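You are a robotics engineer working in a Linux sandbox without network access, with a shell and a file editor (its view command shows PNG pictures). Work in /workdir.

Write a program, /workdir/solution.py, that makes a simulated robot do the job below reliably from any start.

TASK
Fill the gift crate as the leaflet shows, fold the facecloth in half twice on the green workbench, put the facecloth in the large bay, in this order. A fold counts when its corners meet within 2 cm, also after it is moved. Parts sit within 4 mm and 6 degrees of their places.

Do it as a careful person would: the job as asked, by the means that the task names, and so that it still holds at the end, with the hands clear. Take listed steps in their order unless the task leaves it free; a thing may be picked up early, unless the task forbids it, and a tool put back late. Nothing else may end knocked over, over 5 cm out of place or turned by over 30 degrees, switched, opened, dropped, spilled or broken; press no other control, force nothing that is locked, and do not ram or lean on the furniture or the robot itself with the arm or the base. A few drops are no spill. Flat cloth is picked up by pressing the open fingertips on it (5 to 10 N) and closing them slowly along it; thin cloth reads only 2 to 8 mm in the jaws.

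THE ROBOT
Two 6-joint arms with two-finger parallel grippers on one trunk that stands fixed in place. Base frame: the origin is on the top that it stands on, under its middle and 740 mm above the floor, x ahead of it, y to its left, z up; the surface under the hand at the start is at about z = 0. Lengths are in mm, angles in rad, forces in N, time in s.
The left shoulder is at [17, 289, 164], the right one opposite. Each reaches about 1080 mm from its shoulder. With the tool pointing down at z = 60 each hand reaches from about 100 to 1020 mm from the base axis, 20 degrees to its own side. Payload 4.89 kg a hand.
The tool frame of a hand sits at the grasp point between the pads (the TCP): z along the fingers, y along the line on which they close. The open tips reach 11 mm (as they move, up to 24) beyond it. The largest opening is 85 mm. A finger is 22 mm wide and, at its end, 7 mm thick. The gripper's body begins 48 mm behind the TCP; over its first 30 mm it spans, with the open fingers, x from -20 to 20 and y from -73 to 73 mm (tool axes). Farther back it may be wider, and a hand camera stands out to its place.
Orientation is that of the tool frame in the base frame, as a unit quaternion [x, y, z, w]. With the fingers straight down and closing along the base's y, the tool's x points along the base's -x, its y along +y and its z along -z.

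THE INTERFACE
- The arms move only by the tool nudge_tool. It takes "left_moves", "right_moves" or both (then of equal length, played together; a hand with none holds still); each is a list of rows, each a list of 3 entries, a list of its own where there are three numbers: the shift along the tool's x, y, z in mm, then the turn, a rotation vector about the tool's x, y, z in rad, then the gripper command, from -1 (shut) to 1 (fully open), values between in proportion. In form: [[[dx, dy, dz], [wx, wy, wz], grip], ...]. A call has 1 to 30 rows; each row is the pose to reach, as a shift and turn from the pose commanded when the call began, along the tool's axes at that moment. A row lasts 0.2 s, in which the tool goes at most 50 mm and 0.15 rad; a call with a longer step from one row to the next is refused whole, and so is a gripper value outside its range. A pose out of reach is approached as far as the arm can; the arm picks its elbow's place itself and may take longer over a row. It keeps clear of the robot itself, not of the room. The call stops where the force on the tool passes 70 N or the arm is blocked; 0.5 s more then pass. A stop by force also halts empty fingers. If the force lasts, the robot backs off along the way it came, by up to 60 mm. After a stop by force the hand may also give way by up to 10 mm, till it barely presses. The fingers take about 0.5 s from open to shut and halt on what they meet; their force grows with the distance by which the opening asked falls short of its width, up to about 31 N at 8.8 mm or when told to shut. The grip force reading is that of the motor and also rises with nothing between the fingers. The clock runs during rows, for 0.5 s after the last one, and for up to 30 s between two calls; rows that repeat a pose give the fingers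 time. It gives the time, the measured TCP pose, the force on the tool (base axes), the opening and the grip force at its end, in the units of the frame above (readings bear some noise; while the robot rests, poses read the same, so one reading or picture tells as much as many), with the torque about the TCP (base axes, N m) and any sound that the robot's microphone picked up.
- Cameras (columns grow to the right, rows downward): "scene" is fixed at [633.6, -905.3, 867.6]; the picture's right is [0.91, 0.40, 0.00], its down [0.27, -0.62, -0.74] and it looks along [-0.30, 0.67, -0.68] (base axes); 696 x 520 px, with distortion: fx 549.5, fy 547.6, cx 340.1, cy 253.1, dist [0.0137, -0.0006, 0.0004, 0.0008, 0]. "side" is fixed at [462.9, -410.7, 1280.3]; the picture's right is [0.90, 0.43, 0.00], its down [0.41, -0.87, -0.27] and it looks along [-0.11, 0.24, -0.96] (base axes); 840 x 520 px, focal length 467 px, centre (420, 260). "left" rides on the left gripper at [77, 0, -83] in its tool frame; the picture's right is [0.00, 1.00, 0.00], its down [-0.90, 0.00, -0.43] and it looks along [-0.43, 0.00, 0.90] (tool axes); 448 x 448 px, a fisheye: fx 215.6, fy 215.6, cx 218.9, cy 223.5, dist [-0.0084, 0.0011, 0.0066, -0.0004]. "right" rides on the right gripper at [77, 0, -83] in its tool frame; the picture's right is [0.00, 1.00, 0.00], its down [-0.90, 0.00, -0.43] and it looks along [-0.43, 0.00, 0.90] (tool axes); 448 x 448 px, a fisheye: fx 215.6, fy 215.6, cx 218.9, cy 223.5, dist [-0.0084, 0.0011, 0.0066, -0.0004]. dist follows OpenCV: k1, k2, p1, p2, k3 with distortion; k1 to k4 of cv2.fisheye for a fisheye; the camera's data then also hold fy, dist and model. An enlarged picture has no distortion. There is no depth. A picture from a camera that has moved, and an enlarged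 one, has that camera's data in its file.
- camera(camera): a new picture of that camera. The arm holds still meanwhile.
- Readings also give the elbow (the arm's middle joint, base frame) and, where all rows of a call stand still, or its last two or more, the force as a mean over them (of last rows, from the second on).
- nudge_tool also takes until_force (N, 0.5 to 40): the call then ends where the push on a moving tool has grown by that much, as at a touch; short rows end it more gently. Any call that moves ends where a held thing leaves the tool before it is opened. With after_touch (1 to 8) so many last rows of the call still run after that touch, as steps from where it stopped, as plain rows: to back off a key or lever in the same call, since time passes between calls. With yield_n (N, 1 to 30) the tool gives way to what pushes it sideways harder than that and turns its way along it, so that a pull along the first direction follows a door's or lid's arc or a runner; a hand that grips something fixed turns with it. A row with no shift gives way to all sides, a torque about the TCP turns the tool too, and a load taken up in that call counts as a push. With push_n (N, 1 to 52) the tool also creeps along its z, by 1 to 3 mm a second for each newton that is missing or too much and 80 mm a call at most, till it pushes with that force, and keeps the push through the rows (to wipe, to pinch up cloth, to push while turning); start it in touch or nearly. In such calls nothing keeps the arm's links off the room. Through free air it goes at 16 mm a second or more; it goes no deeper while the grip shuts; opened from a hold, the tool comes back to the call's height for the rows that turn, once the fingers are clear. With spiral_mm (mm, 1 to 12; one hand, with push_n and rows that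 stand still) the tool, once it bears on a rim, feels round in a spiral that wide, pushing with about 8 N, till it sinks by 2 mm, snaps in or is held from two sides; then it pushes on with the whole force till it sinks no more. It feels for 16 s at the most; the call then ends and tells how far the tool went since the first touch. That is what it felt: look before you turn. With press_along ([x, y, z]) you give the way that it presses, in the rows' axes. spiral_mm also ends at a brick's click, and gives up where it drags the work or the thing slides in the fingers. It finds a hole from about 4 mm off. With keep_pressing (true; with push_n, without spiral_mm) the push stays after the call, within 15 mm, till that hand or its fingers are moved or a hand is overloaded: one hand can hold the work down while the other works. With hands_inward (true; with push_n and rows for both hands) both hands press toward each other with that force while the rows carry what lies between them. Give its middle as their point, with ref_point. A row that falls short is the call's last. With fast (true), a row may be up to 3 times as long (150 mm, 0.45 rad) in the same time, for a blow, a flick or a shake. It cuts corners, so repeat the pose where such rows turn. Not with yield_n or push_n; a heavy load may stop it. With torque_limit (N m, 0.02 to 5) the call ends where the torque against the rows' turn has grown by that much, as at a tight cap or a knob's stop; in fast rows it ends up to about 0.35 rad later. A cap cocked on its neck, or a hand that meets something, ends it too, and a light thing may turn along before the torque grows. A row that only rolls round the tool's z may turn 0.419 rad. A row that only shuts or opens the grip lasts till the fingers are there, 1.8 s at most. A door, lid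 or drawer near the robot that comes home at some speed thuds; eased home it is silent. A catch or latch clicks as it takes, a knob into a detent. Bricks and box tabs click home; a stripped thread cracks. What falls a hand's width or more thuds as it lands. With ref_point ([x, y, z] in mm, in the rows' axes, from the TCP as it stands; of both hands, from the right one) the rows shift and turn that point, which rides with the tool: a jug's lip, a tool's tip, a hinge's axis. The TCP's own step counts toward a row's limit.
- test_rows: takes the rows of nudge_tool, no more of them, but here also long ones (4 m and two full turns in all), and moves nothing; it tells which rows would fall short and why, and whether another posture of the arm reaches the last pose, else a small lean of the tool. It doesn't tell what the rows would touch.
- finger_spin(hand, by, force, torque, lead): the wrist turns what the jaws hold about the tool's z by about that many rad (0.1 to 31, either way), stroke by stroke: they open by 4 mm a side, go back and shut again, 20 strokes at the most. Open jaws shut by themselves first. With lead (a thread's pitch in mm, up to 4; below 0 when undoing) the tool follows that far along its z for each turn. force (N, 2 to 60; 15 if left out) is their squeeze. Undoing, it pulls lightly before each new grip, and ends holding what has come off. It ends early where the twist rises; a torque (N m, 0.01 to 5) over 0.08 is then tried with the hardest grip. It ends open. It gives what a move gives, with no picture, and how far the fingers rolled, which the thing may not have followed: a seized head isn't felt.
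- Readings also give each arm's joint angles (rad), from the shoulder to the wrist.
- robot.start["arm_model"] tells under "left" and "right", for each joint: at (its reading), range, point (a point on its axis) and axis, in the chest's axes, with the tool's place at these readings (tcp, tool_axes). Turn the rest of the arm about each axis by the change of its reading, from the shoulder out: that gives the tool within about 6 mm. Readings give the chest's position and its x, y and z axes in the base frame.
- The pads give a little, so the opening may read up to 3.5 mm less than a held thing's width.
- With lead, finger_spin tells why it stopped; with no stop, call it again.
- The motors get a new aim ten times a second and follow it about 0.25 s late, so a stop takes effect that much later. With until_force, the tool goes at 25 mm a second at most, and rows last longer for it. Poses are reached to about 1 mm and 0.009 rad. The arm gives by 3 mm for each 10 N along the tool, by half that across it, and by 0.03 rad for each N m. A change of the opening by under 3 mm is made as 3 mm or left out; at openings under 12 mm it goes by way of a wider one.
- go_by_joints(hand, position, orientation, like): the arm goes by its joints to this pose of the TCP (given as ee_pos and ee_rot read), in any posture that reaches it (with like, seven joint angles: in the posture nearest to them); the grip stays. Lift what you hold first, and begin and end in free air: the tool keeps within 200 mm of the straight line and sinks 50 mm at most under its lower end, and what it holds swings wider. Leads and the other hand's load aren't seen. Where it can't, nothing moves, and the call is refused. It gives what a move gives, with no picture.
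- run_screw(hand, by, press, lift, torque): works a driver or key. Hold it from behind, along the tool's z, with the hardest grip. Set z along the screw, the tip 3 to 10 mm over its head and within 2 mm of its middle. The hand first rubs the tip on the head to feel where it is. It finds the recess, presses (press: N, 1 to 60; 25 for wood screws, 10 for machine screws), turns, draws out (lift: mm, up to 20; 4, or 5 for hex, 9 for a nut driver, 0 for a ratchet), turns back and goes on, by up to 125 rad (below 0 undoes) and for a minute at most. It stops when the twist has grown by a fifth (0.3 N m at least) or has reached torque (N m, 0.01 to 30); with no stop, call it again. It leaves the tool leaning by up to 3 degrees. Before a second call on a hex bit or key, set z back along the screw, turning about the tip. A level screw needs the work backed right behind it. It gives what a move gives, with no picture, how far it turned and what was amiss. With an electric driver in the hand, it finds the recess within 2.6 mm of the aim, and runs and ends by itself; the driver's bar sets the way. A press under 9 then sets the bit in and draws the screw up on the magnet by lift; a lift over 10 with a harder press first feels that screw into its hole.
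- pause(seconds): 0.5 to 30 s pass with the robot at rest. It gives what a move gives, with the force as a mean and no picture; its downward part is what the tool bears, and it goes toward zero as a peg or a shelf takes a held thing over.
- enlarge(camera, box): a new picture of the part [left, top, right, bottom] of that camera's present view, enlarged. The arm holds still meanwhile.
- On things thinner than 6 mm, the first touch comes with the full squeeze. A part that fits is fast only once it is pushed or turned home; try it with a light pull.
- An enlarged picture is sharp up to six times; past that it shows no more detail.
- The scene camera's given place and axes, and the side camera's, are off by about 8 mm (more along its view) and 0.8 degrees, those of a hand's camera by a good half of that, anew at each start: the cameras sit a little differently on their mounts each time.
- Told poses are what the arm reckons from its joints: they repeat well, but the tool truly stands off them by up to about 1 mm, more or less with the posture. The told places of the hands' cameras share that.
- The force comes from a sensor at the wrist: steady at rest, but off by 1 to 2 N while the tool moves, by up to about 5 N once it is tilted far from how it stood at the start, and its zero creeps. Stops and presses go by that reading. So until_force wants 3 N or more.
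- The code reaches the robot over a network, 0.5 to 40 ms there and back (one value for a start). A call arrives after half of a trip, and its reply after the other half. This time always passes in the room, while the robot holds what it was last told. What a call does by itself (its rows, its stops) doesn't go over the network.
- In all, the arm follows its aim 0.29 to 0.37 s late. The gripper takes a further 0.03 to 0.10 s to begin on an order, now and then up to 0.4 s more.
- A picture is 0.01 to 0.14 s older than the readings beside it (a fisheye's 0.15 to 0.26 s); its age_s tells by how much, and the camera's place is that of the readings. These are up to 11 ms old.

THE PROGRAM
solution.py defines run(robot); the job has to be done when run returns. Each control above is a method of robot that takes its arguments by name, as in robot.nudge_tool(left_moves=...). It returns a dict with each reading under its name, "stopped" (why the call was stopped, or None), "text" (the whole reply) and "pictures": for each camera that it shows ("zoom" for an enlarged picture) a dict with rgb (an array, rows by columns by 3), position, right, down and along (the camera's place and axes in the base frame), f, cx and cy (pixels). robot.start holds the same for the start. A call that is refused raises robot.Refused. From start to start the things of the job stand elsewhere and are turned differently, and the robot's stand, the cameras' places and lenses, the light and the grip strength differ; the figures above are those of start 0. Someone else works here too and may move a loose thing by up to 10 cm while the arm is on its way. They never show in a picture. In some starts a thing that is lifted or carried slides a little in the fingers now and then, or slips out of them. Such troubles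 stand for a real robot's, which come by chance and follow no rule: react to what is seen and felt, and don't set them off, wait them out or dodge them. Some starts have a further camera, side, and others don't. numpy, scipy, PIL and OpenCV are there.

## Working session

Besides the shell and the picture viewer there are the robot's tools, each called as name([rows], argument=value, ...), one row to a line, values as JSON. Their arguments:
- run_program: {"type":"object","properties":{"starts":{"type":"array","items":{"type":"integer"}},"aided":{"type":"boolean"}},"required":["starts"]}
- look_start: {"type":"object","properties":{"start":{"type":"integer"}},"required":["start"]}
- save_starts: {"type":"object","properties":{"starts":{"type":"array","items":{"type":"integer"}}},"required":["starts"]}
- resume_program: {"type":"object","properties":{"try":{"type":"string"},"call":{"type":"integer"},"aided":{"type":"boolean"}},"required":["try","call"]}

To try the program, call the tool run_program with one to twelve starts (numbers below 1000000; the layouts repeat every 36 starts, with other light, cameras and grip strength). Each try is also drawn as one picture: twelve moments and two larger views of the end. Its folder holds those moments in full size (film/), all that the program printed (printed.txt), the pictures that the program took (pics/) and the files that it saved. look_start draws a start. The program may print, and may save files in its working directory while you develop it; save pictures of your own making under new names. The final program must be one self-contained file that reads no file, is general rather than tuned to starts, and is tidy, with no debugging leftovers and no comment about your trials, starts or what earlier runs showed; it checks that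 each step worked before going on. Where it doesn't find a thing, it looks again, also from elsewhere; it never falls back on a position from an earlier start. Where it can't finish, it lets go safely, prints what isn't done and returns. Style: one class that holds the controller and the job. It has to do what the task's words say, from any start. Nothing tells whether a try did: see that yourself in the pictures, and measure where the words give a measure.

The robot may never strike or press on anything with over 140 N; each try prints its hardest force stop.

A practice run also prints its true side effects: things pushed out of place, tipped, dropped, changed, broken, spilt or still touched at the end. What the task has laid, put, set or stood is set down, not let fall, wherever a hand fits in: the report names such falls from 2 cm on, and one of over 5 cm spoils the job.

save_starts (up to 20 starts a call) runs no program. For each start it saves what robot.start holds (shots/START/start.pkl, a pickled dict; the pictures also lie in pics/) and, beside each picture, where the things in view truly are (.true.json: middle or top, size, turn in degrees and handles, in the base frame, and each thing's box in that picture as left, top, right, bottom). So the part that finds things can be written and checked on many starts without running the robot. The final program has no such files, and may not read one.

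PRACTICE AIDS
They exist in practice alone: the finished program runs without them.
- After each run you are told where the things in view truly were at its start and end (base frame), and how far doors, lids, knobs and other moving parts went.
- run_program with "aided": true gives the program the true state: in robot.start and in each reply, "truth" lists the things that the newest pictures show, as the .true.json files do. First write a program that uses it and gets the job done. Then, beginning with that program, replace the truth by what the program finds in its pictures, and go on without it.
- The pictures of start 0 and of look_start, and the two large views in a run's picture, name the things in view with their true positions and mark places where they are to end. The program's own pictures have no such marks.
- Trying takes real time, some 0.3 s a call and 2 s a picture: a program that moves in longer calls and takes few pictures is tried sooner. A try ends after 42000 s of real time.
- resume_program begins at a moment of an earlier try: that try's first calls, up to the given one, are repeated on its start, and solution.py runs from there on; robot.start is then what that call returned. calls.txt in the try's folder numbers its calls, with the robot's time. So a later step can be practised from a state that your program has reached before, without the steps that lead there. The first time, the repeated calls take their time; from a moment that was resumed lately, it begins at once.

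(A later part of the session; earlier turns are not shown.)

```bash
cd /workdir; cat parts/35_parts.py
```

```text
    # ------------------------------------------------------------------ taking parts

    def grips(self, thing):
        """The ways to hold a part: place and axes of the tool in the part's frame, its width there, a merit."""
        kind, (x, y, z), ways = thing["kind"], np.eye(3), []
        if kind in DIVIDERS:
            length, thickness, height = DIVIDERS[kind]
            for sign in (1.0, -1.0):
                for along in (0.0, 50.0, -50.0, 92.0, -92.0) if kind == "long" else (0.0,):
                    ways.append((along * x + sign * (height - 22.0) * z, -sign * z, y, 2 * thickness, -abs(along) / 4))
                if kind == "long":
                    ways += [(along * x + sign * (thickness + 0.4) * y, -sign * y, x, 11.0, -15.0) for along in (75.0, -75.0)]
                else:
                    for depth, swing in ((14.0, 0.0), (17.0, 0.3), (17.0, -0.3), (15.0, 0.55), (15.0, -0.55)):
                        way = -sign * self.turn(swing * y) @ z
                        ways.append((sign * (height - depth / 2) * z + depth / 2 * way, way, y, 2 * thickness, -8.0))
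                    ways.append((sign * (length - 20.0) * x, -sign * x, y, 2 * thickness, -15.0))
            down, lowest = -thing["axes"][2], self.corners(thing)[:, 2].min()
            for across, beside, half, merit in ((x, z, length, -15.0), (z, x, height, -32.0)) if kind == "short" else ():
                way = self.unit(down - across * (down @ across) + 1e-6 * y)
                for aside in (0.0, 11.0, -11.0, 18.0, -18.0):
                    depth = np.clip(self.placed(thing, aside * beside)[2] - lowest - 0.7, 0.0, 8.0)
                    ways.append((aside * beside + depth * way, way, across, 2 * half, merit - abs(aside) / 4))
        else:
            radius, _, neck, cap_radius, height = BOTTLES[kind]
            for angle in np.arange(0.0, np.pi, np.pi / 8):
                across, tips = self.heading(angle), (height / 2 - min(height - neck - 0.5, 17.0)) * z
                ways += [(tips, -self.turn(swing * across) @ z, across, 2 * cap_radius, -20.0 * abs(swing)) for swing in (0.0, 0.4, -0.4)]
                ways.append(((18.0 - height / 2) * z, z, self.heading(angle), 2 * radius, -15.0))
            down = self.unit(-thing["axes"][2] * [1.0, 1.0, 0.0] + [1e-6, 0.0, 0.0])
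            for foot, swing in itertools.product((0.25, 0.15, 0.4), (0.0, 0.3, -0.3)):
                way = self.turn(swing * z) @ down
                ways.append(((foot - 0.5) * height * z + 8.0 * way, way, np.cross(z, way), 2 * radius,
                             -15.0 - 20.0 * abs(foot - 0.25) - 10.0 * abs(swing)))
        return [{"place": tips - self.tip_reach(width) * way, "axes": np.c_[np.cross(sign * across, way), sign * across, way],
                 "width": width, "merit": merit} for tips, way, across, width, merit in ways for sign in (1.0, -1.0)]

    def grip_pose(self, hand, thing, grip):
        return self.pose_of(hand, self.placed(thing, grip["place"]), thing["axes"] @ grip["axes"])

    def backed(self, pose, distance):
        return self.shifted(pose, -distance * self.axes(pose)[:, 2])

    def alike(self, pose, other):
        """Whether the fingers stand at the same places in two poses."""
        return np.abs(np.r_[pose[:3] - other[:3], 40.0 * (pose[3:5] - other[3:5]), 25.0 * self.wrap(pose[5] - other[5], 0.0, np.pi)]).max() < 8.0

    def lies_low(self, thing):
        return thing["kind"] in DIVIDERS and self.corners(thing)[:, 2].max() < 30.0

    def plan_pick(self, name):
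        """The best hand, grip and opening for a loose part, and how much room they leave."""
        thing, best = self.things[name], {"room": -1000.0, "merit": -np.inf}
        ignore = (name, "board") if thing["kind"] in DIVIDERS and abs(thing["axes"][2, 2]) > 0.95 else (name,)
        for hand, grip in itertools.product(HANDS[::-1], self.grips(thing)):
            pose = self.grip_pose(hand, thing, grip)
            ease = (grip["merit"] - 10.0 * np.linalg.norm(pose[3:5]) - 1.5 * abs(self.twist(hand, pose))
                    - np.linalg.norm(pose[:3] - self.base(hand)) / 50.0
                    - 8.0 * sum(self.alike(pose, other) for other in self.tried))
            if np.linalg.norm(pose[3:5]) > 0.75 or ease + 43.0 < best["merit"]:
                continue
            for spare in (10.0, 6.0) if self.lies_low(thing) else (24.0, 12.0):
                room = min(self.clearance(hand, self.backed(pose, back), grip["width"] + spare, ignore) for back in (0.0, 40.0, 85.0))
                merit = ease + 3.0 * min(room, 8.0) + 0.3 * min(room, 30.0) + 0.4 * spare
                if merit > best["merit"]:
                    best = dict(grip, hand=hand, pose=pose, gap=grip["width"] + spare, room=room, merit=merit)
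                if room > 8.0 or room < -100.0:
                    break
        return best

    def pick(self, kind):
        """Take a loose part of this kind, after setting aside what leaves no room for that. Gives the hand that holds it."""
        if not self.loose(kind):
            self.survey()
        if not self.loose(kind):
            raise RuntimeError(f"the {NAMES[kind]} was not found")
        name = max(self.loose(kind), key=lambda name: self.plan_pick(name)["merit"])
        self.make_room_to_pick([name])
        for other in sorted(self.loose(), key=lambda other: cdist(self.obstacles[other][::5], self.obstacles[name][::5]).min())[1:4]:
            if self.plan_pick(name)["room"] < -2.0 < self.plan_pick(other)["room"]:
                self.set_down(self.lift(other), aside=True)
        if self.plan_pick(name)["room"] < -2.0:
            self.note(name, None)
            raise RuntimeError(f"there is no room to take the {NAMES[kind]}")
        hand = self.lift(name)
        if kind == "short" and abs(self.held[hand]["axes"][1, 2]) > 0.7:
            # Held by its top and bottom edges it can be neither seated nor handed over.
            self.set_down(hand, aside=True)
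            hand = self.lift(self.loose(kind)[-1])
        return hand

    def lift(self, name):
        """Look closely at a loose part, take it and lift it. Gives the hand that holds it."""
        plan, thing = self.plan_pick(name), self.things[name]
        hand, pose, kind = plan["hand"], plan["pose"], thing["kind"]
        self.tried.append(pose)
        level = 310.0 if kind == "long" else 250.0
        eyes = [np.r_[thing["place"][:2], level + rise] for rise in (0.0, 60.0)]
        views = self.look_from(hand, eyes, self.corners(thing), 35.0, [pose[5], pose[5] + 1.57, pose[5] - 1.57])
        for last in (False, True):
            if last:
                self.travel(hand, self.backed(self.grip_pose(hand, thing, plan), 85.0), gap=plan["gap"])
                views.append(self.look(hand, self.corners(thing), 30.0))
            if views:
                thing = self.settled(thing, views, 8.0 if last else 12.0)
                if self.fit(thing, views[-1:], 4.0, SLACK_NEAR)["support"] < 0.45:
                    self.note(name, None)
                    self.survey()
                    raise RuntimeError(f"the {NAMES[kind]} is no longer where it was seen")
                self.note(name, thing)
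        pose = self.grip_pose(hand, thing, plan)
        self.take(hand, thing, plan, pose)
        self.note(name, None)
        self.go(hand, self.shifted(self.pose(hand), UP * 25.0), step=8.0)
        self.go(hand, self.shifted(self.pose(hand), UP * 85.0), step=25.0)
        self.check_hold(hand)
        return hand

    def take(self, hand, thing, grip, pose):
        """Close in on a thing and shut the fingers on it."""
        self.go(hand, self.backed(pose, 34.0), step=25.0)
        if self.lies_low(thing):
            self.move(hand, self.backed(pose, -8.0), step=2.5, until_force=4.0)
            self.back_off(hand, 0.5)
            missed = self.pose(hand)[2] > pose[2] + 9.0
        else:
            missed = not self.move(hand, pose, step=5.0, until_force=5.0) and np.linalg.norm(self.pose(hand)[:3] - pose[:3]) > 5.0
        if missed:
            raise RuntimeError(f"the fingers met something on their way to the {NAMES[thing['kind']]}")
        self.set_gap(hand, max(grip["width"] - 4.0, 0.0), rows=3)
        self.set_gap(hand, 0.0)
        if not grip["width"] - 4.5 < self.opening(hand) < grip["width"] + 3.0 or self.opening(hand) < 1.0:
            self.set_gap(hand, grip["gap"])
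            raise RuntimeError(f"the fingers did not get the {NAMES[thing['kind']]}")
        place, axes = self.tool(hand)
        squared = self.turn(np.cross(axes.T @ thing["axes"] @ grip["axes"][:, 1], [0.0, 1.0, 0.0])) @ axes.T @ thing["axes"]
        pinch = (self.placed(thing, grip["place"]) - place) @ axes * [1.0, 0.0, 1.0]
        self.held[hand] = dict(self.thing(thing["kind"], pinch - squared @ grip["place"], squared), width=self.opening(hand))

    def back_off(self, hand, distance):
        """From a touch, back along the tool till it presses no more, and that much farther."""
        pressing = max(-np.dot(self.now[hand + "_force"], self.tool(hand)[1][:, 2]), 0.0)
        self.move(hand, self.backed(self.pose(hand), distance + min(0.03 * pressing, 1.0)))

    def check_hold(self, hand):
        held = self.held[hand]
        if self.opening(hand) < max(held["width"] - 8.0, min(0.4 * held["width"], 1.2)):
            self.held[hand] = None
            raise RuntimeError(f"the {NAMES[held['kind']]} slipped out of the fingers")

    def carried(self, hand, pose=None):
        """The held thing in the base frame, with the tool where it is or at a pose."""
        place, axes = self.tool(hand) if pose is None else (pose[:3], self.axes(pose))
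        held = self.held[hand]
        return dict(held, place=place + axes @ held["place"], axes=axes @ held["axes"])

    def note_carried(self, hand, thing):
        place, axes = self.tool(hand)
        self.held[hand].update(place=(thing["place"] - place) @ axes, axes=axes.T @ thing["axes"])

    def holding_pose(self, hand, place, axes):
        """The pose of the tool that brings its held thing to this place and these axes."""
        tool_axes = axes @ self.held[hand]["axes"].T
        return self.pose_of(hand, place - tool_axes @ self.held[hand]["place"], tool_axes)

    def let_go(self, hand, spare=14.0, back=70.0):
        self.gap[hand] = max(self.opening(hand) - 2.0, 0.0)
        self.set_gap(hand, min(self.opening(hand) + spare, FULL_GAP), rows=3)
        self.held[hand] = None
        self.go(hand, self.backed(self.pose(hand), back), step=18.0)

    def set_down(self, hand, aside=False):
        """Put the held part down, as it is held, on the nearest free place beside the crate, or else aside in the large bay."""
        pose, crate = self.pose(hand), self.things["crate"]["place"]
        height = pose[2] - self.corners(self.carried(hand))[:, 2].min() + BOARD_TOP
        places = [crate + [x, y, 0.0] for x in np.arange(-90.0, 91.0, 30.0) for y in np.arange(-340.0, -219.0, 30.0)]
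        if aside and self.held[hand]["kind"] != "long":
            places = [self.placed(self.things["crate"], [60.0, y, 0.0]) for y in (-70.0, 0.0, 70.0)]
        lows = [self.unwound(hand, self.at(place, height, pose[5] + turn, pose[3:5])) for place in places for turn in (0.0, 0.8, -0.8, 1.6)]
        low = max(lows, key=lambda low: min(self.clearance(hand, low, self.opening(hand) + 14.0), 25.0) - np.abs((low - pose) * [1, 1, 0, 0, 0, 150]).sum() / 100.0)
        self.travel(hand, self.shifted(low, UP * 100.0))
        self.go(hand, self.shifted(low, UP * 20.0), step=20.0)
        self.move(hand, self.shifted(low, -UP * (BOARD_TOP + 6.0)), step=3.0, until_force=4.0)
        thing = self.carried(hand)
        self.let_go(hand)
        self.note_loose(thing)

    # ------------------------------------------------------------------ turning a part upright

    def plan_hand_over(self, giver):
        """Poses of both hands at which the other one can take the held part by its top."""
        taker, held, best = self.other(giver), self.held[giver], {"merit": -np.inf}
        grips = [grip for grip in self.grips(held) if grip["merit"] == 0.0]
        across = held["axes"].T[:, 1]
        if held["kind"] in BOTTLES:
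            grips = sorted(grips, key=lambda grip: -abs(grip["axes"][:, 1] @ across))[:2]
        crate = self.things["crate"]["place"]
        leans = [(0.0, 0.0)] + [self.lean_to(self.heading(way), angle) for angle in (0.5, 0.8, 1.2, 1.57) for way in np.arange(8) * np.pi / 4]
        for z, x, grip, lean, yaw in itertools.product((200.0, 300.0), (40.0, -40.0), grips, leans, np.arange(8) * np.pi / 4):
            taking = self.unwound(taker, self.at(crate + [x, -40.0, z], None, yaw, lean))
            axes = self.axes(taking) @ grip["axes"].T
            giving = self.holding_pose(giver, taking[:3] - axes @ grip["place"], axes)
            ease = -z / 12.0 - sum(8.0 * (pose[3:5] @ pose[3:5]) + 2.0 * abs(self.twist(hand, pose))
                                   for hand, pose in ((giver, giving), (taker, taking)))
            if ease + 40.0 < best["merit"]:
                continue
            room = min(self.clearance(giver, giving), self.clearance(taker, taking), self.clearance(taker, self.backed(taking, 90.0)))
            if room > 15.0:
                room = min(room, self.arms_apart({giver: giving, taker: taking}, 40.0, fingers=False))
                if room > 5.0 and min(room, 40.0) + ease > best["merit"]:
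                    best = dict(grip, merit=min(room, 40.0) + ease, giving=giving, gap=grip["width"] + 30.0)
        return best

    def hand_over(self, giver):
        """Pass a part that was taken lying to the other hand, which takes it by its top."""
        taker, plan = self.other(giver), self.plan_hand_over(giver)
        if "giving" not in plan:
            raise RuntimeError("the hands cannot reach each other")
        self.park(taker)
        self.travel(giver, plan["giving"])
        self.check_hold(giver)
        self.travel(taker, self.backed(self.grip_pose(taker, self.carried(giver), plan), 110.0), gap=plan["gap"])
        self.fit_carried(giver, [self.look(hand, self.corners(self.carried(giver)), 25.0) for hand in HANDS])
        thing = self.carried(giver)
        self.take(taker, thing, plan, self.grip_pose(taker, thing, plan))
        self.let_go(giver, 20.0, 90.0)
        self.check_hold(taker)
        self.park(giver)
        return taker

    # ------------------------------------------------------------------ seating parts

    def seating_pose(self, hand, step, way, lift=0.0):
        """The pose that holds the part at its place, or so much above it, in one of its alike ways round."""
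        goal, held = self.goal(step, lift), self.held[hand]
        if step[0] in BOTTLES:
            across = self.bearing(held["axes"][1])
            axes = goal["axes"] @ self.turn(UP * ((0.0, np.pi, 0.5, np.pi - 0.5)[way] - across))
        else:
            axes = goal["axes"] @ np.diag([(1, 1, 1), (-1, -1, 1), (1, -1, -1), (-1, 1, -1)][way])
< truncated lines 242-265 >
...5.0:
            self.travel(watcher, pose, gap=FULL_GAP)

    def aligned_views(self, hand, points):
        """Close views of both hands on these points, the other hand's made to agree with this one's on the crate."""
        lookers = (hand, self.other(hand))
        wide = [self.look(looker, self.rim(), 15.0) for looker in lookers]
        crates = [self.fit(self.things["crate"], [view], 10.0, SLACK_COARSE) for view in wide]
        if min(crate["support"] for crate in crates) < 0.5:
            crates[1] = self.find_crate(wide[1:])
            crates[0] = self.fit(crates[1], wide[:1], 10.0, SLACK_COARSE)
            if min(crate["support"] for crate in crates) < 0.4:
                self.go(hand, self.shifted(self.pose(hand), UP * 100.0))
                self.park(hand)
                self.find_crate_again(self.other(hand))
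                raise RuntimeError("the crate is no longer where it was seen")
        self.note("crate", crates[0])
        views = [self.look(looker, points, 12.0 + np.ptp(points, axis=0).max() / 14) for looker in lookers]
        swing = crates[0]["axes"] @ crates[1]["axes"].T
        shift = crates[0]["place"] - swing @ crates[1]["place"]
        views[1].update(place=shift + swing @ views[1]["place"], axes=swing @ views[1]["axes"],
                        tool=(shift + swing @ views[1]["tool"][0], swing @ views[1]["tool"][1]))
        return views

    def fit_carried(self, hand, views):
        """Find the held part in views. Between the pads it can only slide and swing."""
        thing, (place, axes) = self.carried(hand), self.tool(hand)
        slack = (8.0, 3.0, 8.0, 0.001, 0.2, 0.01 if thing["kind"] == "long" else 0.001)

        def merit(fit):
            return fit["support"] - min(np.abs(self.corners(fit) - self.corners(thing)).max() / 200.0, 0.25)

        fits = [self.fit(thing, views, 6.0, slack, frame=axes)]
        if fits[0]["support"] < 0.7:
            for sag, swing in itertools.product((0.0, 9.0), (0.0, 0.15, -0.15, 0.35, -0.35)):
                swung = self.turn(swing * axes[:, 1])
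                guess = dict(thing, place=place + swung @ (thing["place"] - place) - sag * UP, axes=swung @ thing["axes"])
                fits.append(self.fit(guess, views, 12.0, slack, frame=axes))
        best = max(fits, key=merit)
        best = max((self.fit(guess, views, 3.0, slack, frame=axes) for guess in (best, self.slid(best, views))), key=merit)
        if merit(best) > 0.27:
            self.note_carried(hand, best)
        return merit(best) > 0.27

    def measure_carried(self, hand):
        """See how the held part stands to the crate."""
        self.check_hold(hand)
        if not self.fit_carried(hand, self.aligned_views(hand, self.corners(self.carried(hand)))):
            raise RuntimeError(f"the {NAMES[self.held[hand]['kind']]} cannot be made out in the fingers")

    def seat(self, hand, step, way):
        """Line the held part up over its place, lower it to the crate's floor and let go."""
        kind, low = step[0], CRATE_RIM - CRATE_FLOOR + 4.0
        self.travel(hand, self.seating_pose(hand, step, way, 100.0 if kind in BOTTLES else 62.0))
        self.post_watcher(hand, step, way)
        self.measure_carried(hand)
        for attempt in range(4):
            for _ in range(3):
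                goal = self.seating_pose(hand, step, way, low)
                self.go(hand, self.at(goal, max(goal[2] + 3.0, self.pose(hand)[2] - 5.0), goal[5], goal[3:5]), goal, step=15.0)
                if kind in BOTTLES and not attempt:
                    break
                self.go_exactly(hand, goal)
                self.measure_carried(hand)
                goal = self.seating_pose(hand, step, way, low)
                if np.abs(self.corners(self.carried(hand, goal)) - self.corners(self.carried(hand))).max() < 2.0:
                    break
            self.go_exactly(hand, goal)
            if self.lower(hand, step, way):
                break
            self.withdraw(hand, step, way)
        else:
            raise RuntimeError(f"the {NAMES[kind]} does not go into its place")
        self.let_go(hand, 12.0, 100.0)

    def lower(self, hand, step, way):
        """Lower the part, a divider feeling for its slots; True if it comes to the crate's floor."""
        floor, across = self.seating_pose(hand, step, way)[2], self.tool(hand)[1][:, 1]
        unloaded = across @ self.now[hand + "_torque"]

        def sink(level, force, step):
            pose = self.pose(hand)
            return self.move(hand, self.at(pose, level, pose[5], pose[3:5]), step=step, until_force=force)

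        for radius in (1.5, 1.5, 2.0, 2.0, 2.5, None) if step[0] in DIVIDERS else ():
            free = sink(floor + SLOT_TOP - CRATE_FLOOR - 4.5, 3.5, 1.2)
            if free and abs(across @ self.now[hand + "_torque"] - unloaded) < 0.12:
                break
            if radius is None:
                return False
            self.rub(hand, radius, 0.0 if free else 1.2, radius / 100.0 * (step[0] == "long"))
        sink(floor - 5.0, 6.0, 2.5)
        return self.pose(hand)[2] < floor + (8.0 if step[0] == "long" else 4.0)

    def rub(self, hand, radius, press, swing):
        """Press lightly and go round, then to and fro about the vertical: what finds its slot drops in and stays."""
        pose = self.shifted(self.pose(hand), -press * UP)
        path = [self.shifted(pose, radius * min(1.0, angle / 4.0 + 0.2) * self.heading(angle)) for angle in np.linspace(0.0, 10.0, 16)]
        path += [pose + [0.0, 0.0, 0.0, 0.0, 0.0, swing * np.sin(angle)] for angle in np.linspace(0.0, 2 * np.pi, 11 if swing else 1)]
        self.move(hand, *path, pose)

    def withdraw(self, hand, step, way):
        """Set a part level that has not gone home, so that it does not jam, and lift it out."""
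        self.measure_carried(hand)
        levels = np.sort(self.corners(self.carried(hand))[:, 2])
        lift = levels[3] - CRATE_FLOOR if step[0] in DIVIDERS else 0.0
        level, pose = self.seating_pose(hand, step, way, lift), self.pose(hand)
        self.go(hand, self.at(pose, max(level[2], pose[2]), pose[5], level[3:5]), step=4.0)
        pose = self.pose(hand)
        self.go(hand, self.at(pose, self.seating_pose(hand, step, way, CRATE_RIM + 5.0)[2], pose[5], pose[3:5]), step=8.0)
        self.measure_carried(hand)

    def in_place(self, hand, step):
        """Whether a part that has been let go is seen at its place."""
        goal = dict(self.goal(step), **{"hidden below": CRATE_RIM - 2.0})
        views = self.aligned_views(hand, self.corners(goal))
        goal.update(self.goal(step))
        thing = self.fit(goal, views, 5.0, SLACK_NEAR)
        top = UP * (goal["place"][2] - CRATE_FLOOR - self.things["crate"]["place"][2])
        return thing["support"] > 0.3 and np.abs(self.placed(thing, top) - self.placed(goal, top)).max() < 3.5

    def bring(self, step, afresh):
        """Get a part into a hand that can hold it over its place; afresh, what is held is first set down. Gives that hand and its way round."""
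        for hand in [hand for hand in HANDS if self.held[hand] and (afresh or self.held[hand]["kind"] != step[0])]:
            self.set_down(hand)
        hand = next((hand for hand in HANDS if self.held[hand]), None) or self.pick(step[0])
        if self.plan_seating(hand, step) is None:
            hand = self.hand_over(hand)
        way = self.plan_seating(hand, step)
        if way is None:
            raise RuntimeError(f"the {NAMES[step[0]]} cannot be held over its place")
        return hand, way

    def fill(self, step):
        """Get one part into its place. If it slips out of the fingers over the crate, it may have dropped into that."""
        self.tried, seating = [], None
        for attempt in range(12):
            try:
                if seating is None or self.held[seating]:
                    seating = None
                    seating, way = self.bring(step, attempt % 3 == 2)
                    self.seat(seating, step, way)
                hand, seating = seating, None
                if not self.in_place(hand, step):
                    raise RuntimeError(f"the {NAMES[step[0]]} is not seen in its place")
                self.seated.append(step)
                self.note("crate", self.things["crate"])
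                return
            except RuntimeError as trouble:
                self.recover(trouble)
        raise RuntimeError(f"the {NAMES[step[0]]} is not in its place")

    def recover(self, trouble):
        """After a step that went wrong: see what the hands still hold, and lift them clear."""
        print("Trying again:", trouble)
        for hand in HANDS:
            try:
                if self.held[hand]:
                    self.check_hold(hand)
            except RuntimeError:
                pass
            pose = self.pose(hand)
            if pose[2] < 170.0:
                self.move(hand, self.backed(pose, 40.0), self.at(self.backed(pose, 40.0), 200.0, pose[5], pose[3:5]), step=20.0)

    # ------------------------------------------------------------------ the leaflet

    def make_room(self, poses, hands=HANDS):
        """If the leaflet stands in the way of the arms at these poses, one of the hands slides it to the left."""
        leaflet, cloud = self.things["leaflet"], self.obstacles["leaflet"]
        arms = np.concatenate([self.arm_spheres(hand, pose, 50.0) for hand, pose in poses])
        shifts = sorted(itertools.product((0.0, 25.0, -25.0), np.arange(0.0, 260.0, 20.0), [0.0]), key=lambda shift: 2.0 * abs(shift[0]) + shift[1])
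        for shift in (shift for shift in shifts if (cdist(arms[:, :3], cloud + shift) - arms[:, 3:]).min() > (14.0 if any(shift) else 0.0)):
            if not any(shift) or self.slide_leaflet(self.spot(leaflet) + shift, hands):
                return

    def make_room_to_pick(self, names):
        leaflet, rooms = self.things["leaflet"], [self.plan_pick(name)["room"] for name in names]
        self.note("leaflet", None)
        plans = [self.plan_pick(name) for name in names] if min(rooms, default=9.0) < 8.0 else []
        self.note("leaflet", leaflet)
        if any(room < min(plan["room"], 8.0) - 2.0 for room, plan in zip(rooms, plans)):
            self.make_room([(plan["hand"], self.backed(plan["pose"], back)) for plan in plans if "pose" in plan for back in (0.0, 85.0)])

    def spot(self, thing):
        """Where a standing thing is on the bench and how it is turned."""
        return np.r_[thing["place"][:2], self.bearing(thing["axes"][:, 0])]

    def note_leaflet(self, spot):
        leaflet = self.things["leaflet"]
        self.note("leaflet", dict(leaflet, place=np.r_[spot[:2], leaflet["place"][2]], axes=self.turn(UP * spot[2])))
        return self.things["leaflet"]

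    def leaflet_way(self, goal):
        """Spots that lead the leaflet to a goal while its foot keeps off all things and off the board beside the crate; None if there are none."""
        start = self.spot(self.things["leaflet"])
        others = [cloud[cloud[:, 2] < 45.0] for name, cloud in self.obstacles.items() if name != "leaflet"]
        others += [self.rings([(0.0, 76.0)]) + self.base(hand) * [1.0, 1.0, 0.0] for hand in HANDS]
        others = np.concatenate(others + [self.things["crate"]["place"] + np.linspace([-135.0, -150.0, 0.0], [-135.0, -410.0, 0.0], 14)])

        def room(spot):
            local = (others - [*spot[:2], 0.0]) @ self.turn(UP * spot[2])
            return (np.abs(local[:, :2] - [6.0, 0.0]) - [LEAFLET_FACE[0][0], LEAFLET_HALF]).max(axis=1).min()

        wanted = min(room(start), room(self.leaflet_home), 8.0) - 2.0
        for via in ((start + goal) / 2, np.r_[goal[0], start[1], goal[2]], np.r_[start[0], goal[1], start[2]]):
            if all(room(spot) > wanted for end in (start, goal) for spot in np.linspace(via, end, 4)):
                return [start, via, goal]
        return None

    def slide_plans(self, way, hands):
        """Hands that can lead the leaflet along a way by its top edge, with their poses; the easiest first."""
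        (front, foot), (back, top) = LEAFLET_FACE
        down = self.unit([front - back, 0.0, foot - top])
        normal, plans = np.cross(down, [0.0, 1.0, 0.0]), []
        parked = {hand: self.home(hand) for hand in HANDS}
        for hand, y, swing, sign in itertools.product(hands, np.arange(-180.0, 181.0, 45.0), (0.0, 0.5, -0.5), (1.0, -1.0)):
            along = self.turn(swing * normal) @ down
            grip = {"place": np.array([back, y, top]) + 24.0 * (down - along), "axes": np.c_[np.cross(sign * normal, along), sign * normal, along]}
            poses, room = [], np.inf
            for spot in way[::-1]:
                poses.insert(0, self.grip_pose(hand, self.note_leaflet(spot), grip))
                for pose in (poses[0], self.backed(poses[0], 80.0)):
                    room = min(room, self.clearance(hand, pose, only_arm=True), self.arms_apart({**parked, hand: pose}, 40.0) - 22.0)
            merit = (min(room, 22.0) - abs(y) / 60.0 - 4.0 * abs(swing) - max(abs(self.twist(hand, pose)) for pose in poses)
                     - max(np.linalg.norm(poses[0][:3] - self.base(hand)) - 450.0, 0.0) / 50.0)
            if room > 8.0 and np.ptp(poses, axis=0)[5] < np.pi:
                plans.append((merit, hand, poses))
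        return [plan[1:] for plan in sorted(plans, key=lambda plan: -plan[0])]

    def slide_leaflet(self, goal, hands=HANDS):
        """Take the leaflet by its top edge and slide it over the bench to a spot. False if that cannot be done."""
        way = self.leaflet_way(goal)
        for hand, poses in self.slide_plans(way, hands)[:8] if way else ():
            self.park(self.other(hand))
            if self.plan_way(hand, self.backed(poses[0], 80.0), FULL_GAP)[0] < 2.0:
                continue
            self.travel(hand, self.backed(poses[0], 80.0), gap=50.0)
            self.go(hand, poses[0], step=15.0)
            self.set_gap(hand, 0.0, rows=6)
            self.move(hand, *(self.shifted(pose, UP * 1.5) for pose in poses), poses[-1], step=10.0)
            self.note_leaflet(goal + np.r_[(self.pose(hand) - poses[-1])[:2], 0.0])
            self.set_gap(hand, 40.0, rows=3)
            if not self.move(hand, self.backed(self.pose(hand), 80.0), step=20.0):
                self.move(hand, self.shifted(self.pose(hand), UP * 60.0 + 30.0 * self.unit((poses[0] - poses[-1])[:3])), step=20.0)
            self.measure_leaflet(hand)
            return True
        return False

    def leaflet_is_at(self, spot):
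        return np.abs((self.spot(self.things["leaflet"]) - spot) / [22.0, 22.0, 0.15]).max() < 1.0

    def return_leaflet(self):
        for attempt in range(4):
            if self.leaflet_home is None or self.leaflet_is_at(self.leaflet_home):
                return
            if attempt == 3 or not self.slide_leaflet(self.leaflet_home):
                raise RuntimeError("the leaflet is not back at its place")
```

```bash
cd /workdir; sed -n 240,267p parts/35_parts.py; cat parts/30_scene.py; cat parts/90_job.py
```

```text
        else:
            axes = goal["axes"] @ np.diag([(1, 1, 1), (-1, -1, 1), (1, -1, -1), (-1, 1, -1)][way])
        return self.holding_pose(hand, goal["place"], axes)

    def plan_seating(self, hand, step):
        """The best way round for the held part; None if this hold allows none."""
        best = (-np.inf, None)
        for way in range(4):
            pose = self.seating_pose(hand, step, way)
            room = min(self.clearance(hand, self.shifted(pose, UP * lift), self.opening(hand) + 12.0, load=False) for lift in (0.0, 60.0, 120.0))
            merit = min(room, 6.0) - 2.0 * abs(self.twist(hand, pose)) - 3.0 * (way > 1)
            if room > 0.5 and np.linalg.norm(pose[3:5]) < 0.8 and merit > best[0]:
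                best = (merit, way)
        return best[1]

    def post_watcher(self, hand, step, way):
        """Bring the other hand to where its camera sees the crate and the part over it from the side."""
        watcher, place = self.other(hand), self.goal(step, 30.0)["place"]
        side = 1.0 if watcher == "left" else -1.0
        angles = (2.3, 0.9, 0.65) if step[0] == "long" else (0.9, 1.15, 0.65, 1.45)
        eyes = [place + far * self.heading(side * angle) + UP * height for far, height in ((290.0, 220.0), (290.0, 290.0), (220.0, 300.0)) for angle in angles]
        beside = [self.seating_pose(hand, step, way, lift) for lift in (0.0, 70.0, 150.0)]
        pose = self.vantage(watcher, eyes, np.r_[self.rim(), [place + UP * 60.0] * 6], beside=beside)
        if pose is None:
            raise RuntimeError("there is no place to watch the crate from")
        if np.abs((self.pose(watcher) - pose) * [1, 1, 1, 100, 100, 100]).max() > 5.0:
            self.travel(watcher, pose, gap=FULL_GAP)


    # ------------------------------------------------------------------ knowing the scene

    def surface(self, kind):
        """Points all over a thing, in its own frame."""
        def grid(*spans):
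            return np.array(list(itertools.product(*spans)))

        if kind == "crate":
            points = grid(np.linspace(-1.0, 1.0, 43), np.linspace(-1.0, 1.0, 44), (10.0, 25.0, CRATE_RIM)) * [*CRATE_HALF[:2], 1.0]
            return points[np.any(np.abs(points[:, :2]) > np.array(CRATE_HALF[:2]) - 7.0, axis=1)]
        if kind == "leaflet":
            return np.array([[x, y, z] for x, z in np.linspace(*LEAFLET_FACE, 21) for y in np.linspace(-LEAFLET_HALF, LEAFLET_HALF, 29)])
        if kind in DIVIDERS:
            length, thickness, height = DIVIDERS[kind]
            return grid(np.linspace(-length, length, int(length / 3)), (-thickness, thickness), np.linspace(-height, height, 5))
        radius, shoulder, neck, cap_radius, height = BOTTLES[kind]
        levels = np.linspace(0.0, height, 14)
        return self.rings(zip(levels - height / 2, np.interp(levels, (shoulder, neck), (radius, cap_radius))))[::2]

    def note(self, name, thing):
        """Remember where a thing is, or with None that it is there no more."""
        if thing is None:
            self.things.pop(name, None)
            self.obstacles.pop(name, None)
            return
        self.things[name] = thing
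        self.obstacles[name] = self.placed(thing, self.surface(thing["kind"]))
        if name == "crate":
            for step in self.seated:
                self.obstacles[step] = self.placed(self.goal(step), self.surface(step[0]))

    def goal(self, step, lift=0.0):
        """A part at its place in the crate, or so much above it."""
        kind, x, y, yaw = step
        half_height = DIVIDERS[kind][2] if kind in DIVIDERS else BOTTLES[kind][4] / 2
        crate = self.things["crate"]
        return self.thing(kind, self.placed(crate, [x, y, CRATE_FLOOR + half_height + lift]), crate["axes"] @ self.turn(UP * yaw))

    @staticmethod
    def patch(middle, half_x, half_y):
        return np.array([[x, y, 0.0] for x in (-half_x, 0.0, half_x) for y in (-half_y, 0.0, half_y)]) + middle

    def levelled(self, thing):
        """A crate or leaflet set flat on the bench."""
        return dict(thing, place=thing["place"] * [1.0, 1.0, 0.0], axes=self.turn(UP * self.bearing(thing["axes"][:, 0])))

    def rim(self):
        return self.placed(self.things["crate"], self.patch(UP * CRATE_RIM, *CRATE_HALF[:2]))

    def widen_bench(self, view):
        """Add what a view shows of the green top to the known outline of the bench."""
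        green = cv2.morphologyEx((self.shade(view, "bench") > 0.5).astype(np.uint8), cv2.MORPH_OPEN, np.ones((5, 5)))
        for contour in sorted(cv2.findContours(green, cv2.RETR_EXTERNAL, cv2.CHAIN_APPROX_SIMPLE)[0], key=cv2.contourArea)[-1:]:
            points = self.on_level(view, contour[:, 0], 0.0)[:, :2]
            points = np.r_[self.bench, points[np.abs(points).max(axis=1) < 900.0]].astype(np.float32)
            self.bench = cv2.convexHull(points)[:, 0]

    def bench_room(self, points):
        """How far the outermost of these points lies inside the edge of the bench."""
        return min(cv2.pointPolygonTest(self.bench, point[:2], True) for point in np.atleast_2d(points).tolist())

    def overview(self, names):
        """Find the crate, the leaflet or both from high above, from one place after another."""
        finders = {name: find for name, find in (("crate", self.find_crate), ("leaflet", self.find_leaflet)) if name in names}
        for hand, eye in (("left", (490.0, 120.0)), ("left", (600.0, -20.0)), ("right", (520.0, -250.0)), ("left", (450.0, 300.0))):
            if self.held[hand]:
                continue
            pose = self.pose(hand)
            self.move(hand, self.at(pose, max(pose[2], 430.0), pose[5]))
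            self.travel(hand, self.over(hand, eye, 540.0, 0.0, 0.3), gap=FULL_GAP)
            view = self.look(hand)
            self.balance(view)
            self.widen_bench(view)
            for name in list(finders):
                thing = finders[name]([view])
                if thing["support"] > 0.45:
                    self.note(name, thing)
                    del finders[name]
            if not finders:
                return
        raise RuntimeError(f"the {next(iter(finders))} was not found")

    def find_crate_again(self, hand):
        eyes = [self.things["crate"]["place"] + [30.0, y, 560.0] for y in (0.0, -80.0, 80.0)]
        for view in self.look_from(hand, eyes, self.rim(), 170.0):
            crate = self.find_crate([view])
            if crate["support"] > 0.45:
                self.note("crate", crate)
                return
        self.overview(["crate"])

    def calibrate(self, hand):
        """Find how a hand's camera truly sits, from views of the crate that all have to agree."""
        side = 1.0 if hand == "left" else -1.0
        for _ in range(3):
            views = []
            for x, y, z, yaw in ((-30.0, 150.0, 470.0, 0.2), (70.0, -110.0, 430.0, -1.4), (20.0, 0.0, 270.0, -2.9),
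                                 (10.0, 30.0, 260.0, -1.5), (0.0, 0.0, 265.0, 0.1), (10.0, 40.0, 330.0, 1.2)):
                eyes = [self.things["crate"]["place"] + [x + out, side * y, z + rise] for rise in (0.0, 50.0) for out in (0.0, 50.0)]
                views += self.look_from(hand, eyes, self.rim(), 25.0, [side * yaw, side * yaw * 0.8])
            self.mount[hand] = np.zeros(6)
            crate = self.fit(self.levelled(self.things["crate"]), views, 20.0, SLACK_LEVEL, calibrate=hand)
            if len(views) > 3 and min(self.fit(crate, [view], 1.5, SLACK_LEVEL)["support"] for view in views) > 0.5:
                self.note("crate", crate)
                return
            self.mount[hand] = np.zeros(6)
            self.find_crate_again(hand)
        raise RuntimeError(f"the {hand} camera could not be checked against the crate")

    def measure_leaflet(self, hand):
        for reach in (20.0, None):
            leaflet = self.things["leaflet"]
            eyes = [self.placed(leaflet, [x, y, 560.0]) for x in (260.0, 340.0) for y in (0.0, 100.0, -100.0)]
            views = self.look_from(hand, eyes, self.corners(leaflet), 25.0 if reach else 130.0)
            leaflet = self.fit(leaflet, views, reach, SLACK_COARSE) if reach or not views else self.find_leaflet(views)
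            if leaflet["support"] > 0.5:
                self.note("leaflet", self.levelled(self.fit(self.levelled(leaflet), views, 12.0, SLACK_LEVEL)))
                return

    def survey(self):
        """Find the parts that are still loose: on the right of the crate from above, then from the sides, then all over the bench."""
        rounds = (((-330.0, 290.0, 230.0), (("right", -110.0, -60.0, 540.0), ("right", 140.0, 70.0, 540.0), ("right", 90.0, -130.0, 540.0))),
                  ((-290.0, 220.0, 170.0), (("right", 40.0, -240.0, 380.0), ("right", 210.0, -40.0, 400.0), ("right", 30.0, 210.0, 400.0))),
                  ((0.0, 260.0, 260.0), (("right", -10.0, -100.0, 540.0), ("left", 150.0, 30.0, 540.0), ("left", -20.0, 130.0, 540.0))),
                  ((330.0, 290.0, 230.0), (("left", -70.0, 90.0, 540.0), ("left", 140.0, -70.0, 540.0))))
        doubted = self.loose()
        for (aside, half_x, half_y), stations in rounds:
            middle, views = np.array([470.0, self.things["crate"]["place"][1] + aside, 0.0]), []
            for hand, *eye in stations:
                eye = middle + eye + self.chance.uniform(-20.0, 20.0, 3)
                eyes = [eye - [x, y, z] for z in (0.0, 60.0) for y in (0.0, 80.0) for x in (0.0, 60.0)]
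                views += self.look_from(hand, eyes, self.patch(middle + UP * 20.0, half_x, half_y), 20.0)
            for view in views:
                self.widen_bench(view)
            while doubted:
                name = doubted.pop()
                if self.fit(self.things[name], views, 4.0, SLACK_NEAR)["support"] < 0.45:
                    self.note(name, None)
            self.add_parts(views)
            if not self.missing():
                return

    def note_board(self):
        """Remember the edge and the ribs of the board while the short dividers still stand in it."""
        def top(x, y, half_x, half_y, z):
            spans = (np.linspace(-half, half, 2 + int(half / 2.5)) for half in (half_x, half_y))
            return np.array(list(itertools.product(*spans, [z]))) + [x, y, 0.0]

        places = [self.things[name]["place"] for name in self.loose("short") if not self.lies_low(self.things[name])]
        if len(places) == 4 and np.ptp(places, axis=0)[1] < 12.0:
            board = top(*BOARD, BOARD_TOP - 3.0)
            edge = board[(np.abs(board[:, :2] - BOARD[:2]) - BOARD[2:]).max(axis=1) > -12.0]
            self.obstacles["board"] = np.concatenate([edge] + [top(*rib, RIB_TOP) for rib in RIBS]) + np.mean(places, axis=0) * [1.0, 1.0, 0.0]

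    def missing(self):
        """The kinds of the parts that are neither in their places nor known to lie loose."""
        kinds = [step[0] for step in STEPS if step not in self.seated]
        for name in self.loose():
            if self.things[name]["kind"] in kinds:
                kinds.remove(self.things[name]["kind"])
        return kinds

    def add_parts(self, views):
        found = [self.find_bottle(kind, views) for kind in self.missing() if kind in BOTTLES]
        if any(kind in DIVIDERS for kind in self.missing()):
            known = [self.goal(step) for step in self.seated] + [self.things[name] for name in self.loose()]
            found += [thing for thing in self.find_dividers(views) if not any(self.inside(other, thing["place"], 8.0) for other in known)]
        for thing in found:
            if thing and thing["kind"] in self.missing():
                self.note_loose(self.settled(thing, views, 8.0))

    def note_loose(self, thing):
        self.note(next(name for name in (f"{thing['kind']} {number}" for number in itertools.count()) if name not in self.things), thing)

    def loose(self, kind=None):
        return [name for name, thing in self.things.items()
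                if name not in ("crate", "leaflet") and kind in (None, thing["kind"])]

    # ------------------------------------------------------------------ the job

    def prepare(self):
        """Set the cameras right and learn where everything is."""
        for hand in HANDS:
            self.balance(self.as_view(self.start["pictures"][hand], hand))
        self.right_arms()
        self.overview(["crate", "leaflet"])
        self.calibrate("left")
        self.measure_leaflet("left")
        if self.leaflet_home is None:
            self.leaflet_home = self.spot(self.things["leaflet"])
        reaches = ([-97.0, 100.0, 60.0], [20.0, 0.0, 190.0], [100.0, -250.0, 30.0], [60.0, -400.0, 30.0])
        self.make_room([("right", self.at(self.things["crate"]["place"] + reach)) for reach in reaches], ["left"])
        self.park("left")
        self.calibrate("right")

    def fill_crate(self):
        self.survey()
        self.note_board()
        self.make_room_to_pick(self.loose())
        for step in STEPS[len(self.seated):]:
            self.fill(step)

    def stow_cloth(self):
        """Fold the cloth and put it into the large bay; if it does not lie neatly there, it is folded anew."""
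        self.insist(self.make_room_to_fold)
        for allowed in (21.5, 23.0, 26.0, 40.0):
            corners = self.fold_cloth()
            try:
                if self.place_cloth(corners, allowed):
                    return
            except RuntimeError as trouble:
                print("Trying again:", trouble)
        raise RuntimeError("the facecloth does not lie folded in the large bay")

    def insist(self, step):
        """Do a step; if it goes wrong, it is begun anew, twice at the most."""
        for _ in range(2):
            try:
                return step()
            except RuntimeError as trouble:
                self.recover(trouble)
        return step()

    def empty_hands(self):
        for hand in HANDS:
            if self.held[hand]:
                self.set_down(hand)
        if self.lane is not None:
            self.let_cloth_go()

    def park_both(self):
        for hand in HANDS:
            self.park(hand)

    def run(self):
        """Do the steps in their order as far as they can be done, tidy up and say what is left."""
        left = ["fill the crate", "fold the facecloth and put it in the large bay"]
        try:
            self.insist(self.prepare)
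            self.insist(self.fill_crate)
            left.pop(0)
            self.stow_cloth()
            left.pop(0)
        except Exception as trouble:
            print("Stopped:", trouble)
        for tidy in (self.empty_hands, self.return_leaflet, self.park_both):
            try:
                self.insist(tidy)
            except Exception as trouble:
                print("While tidying up:", trouble)
        print("Not done: " + "; ".join(left) if left else "The job is done.")
```

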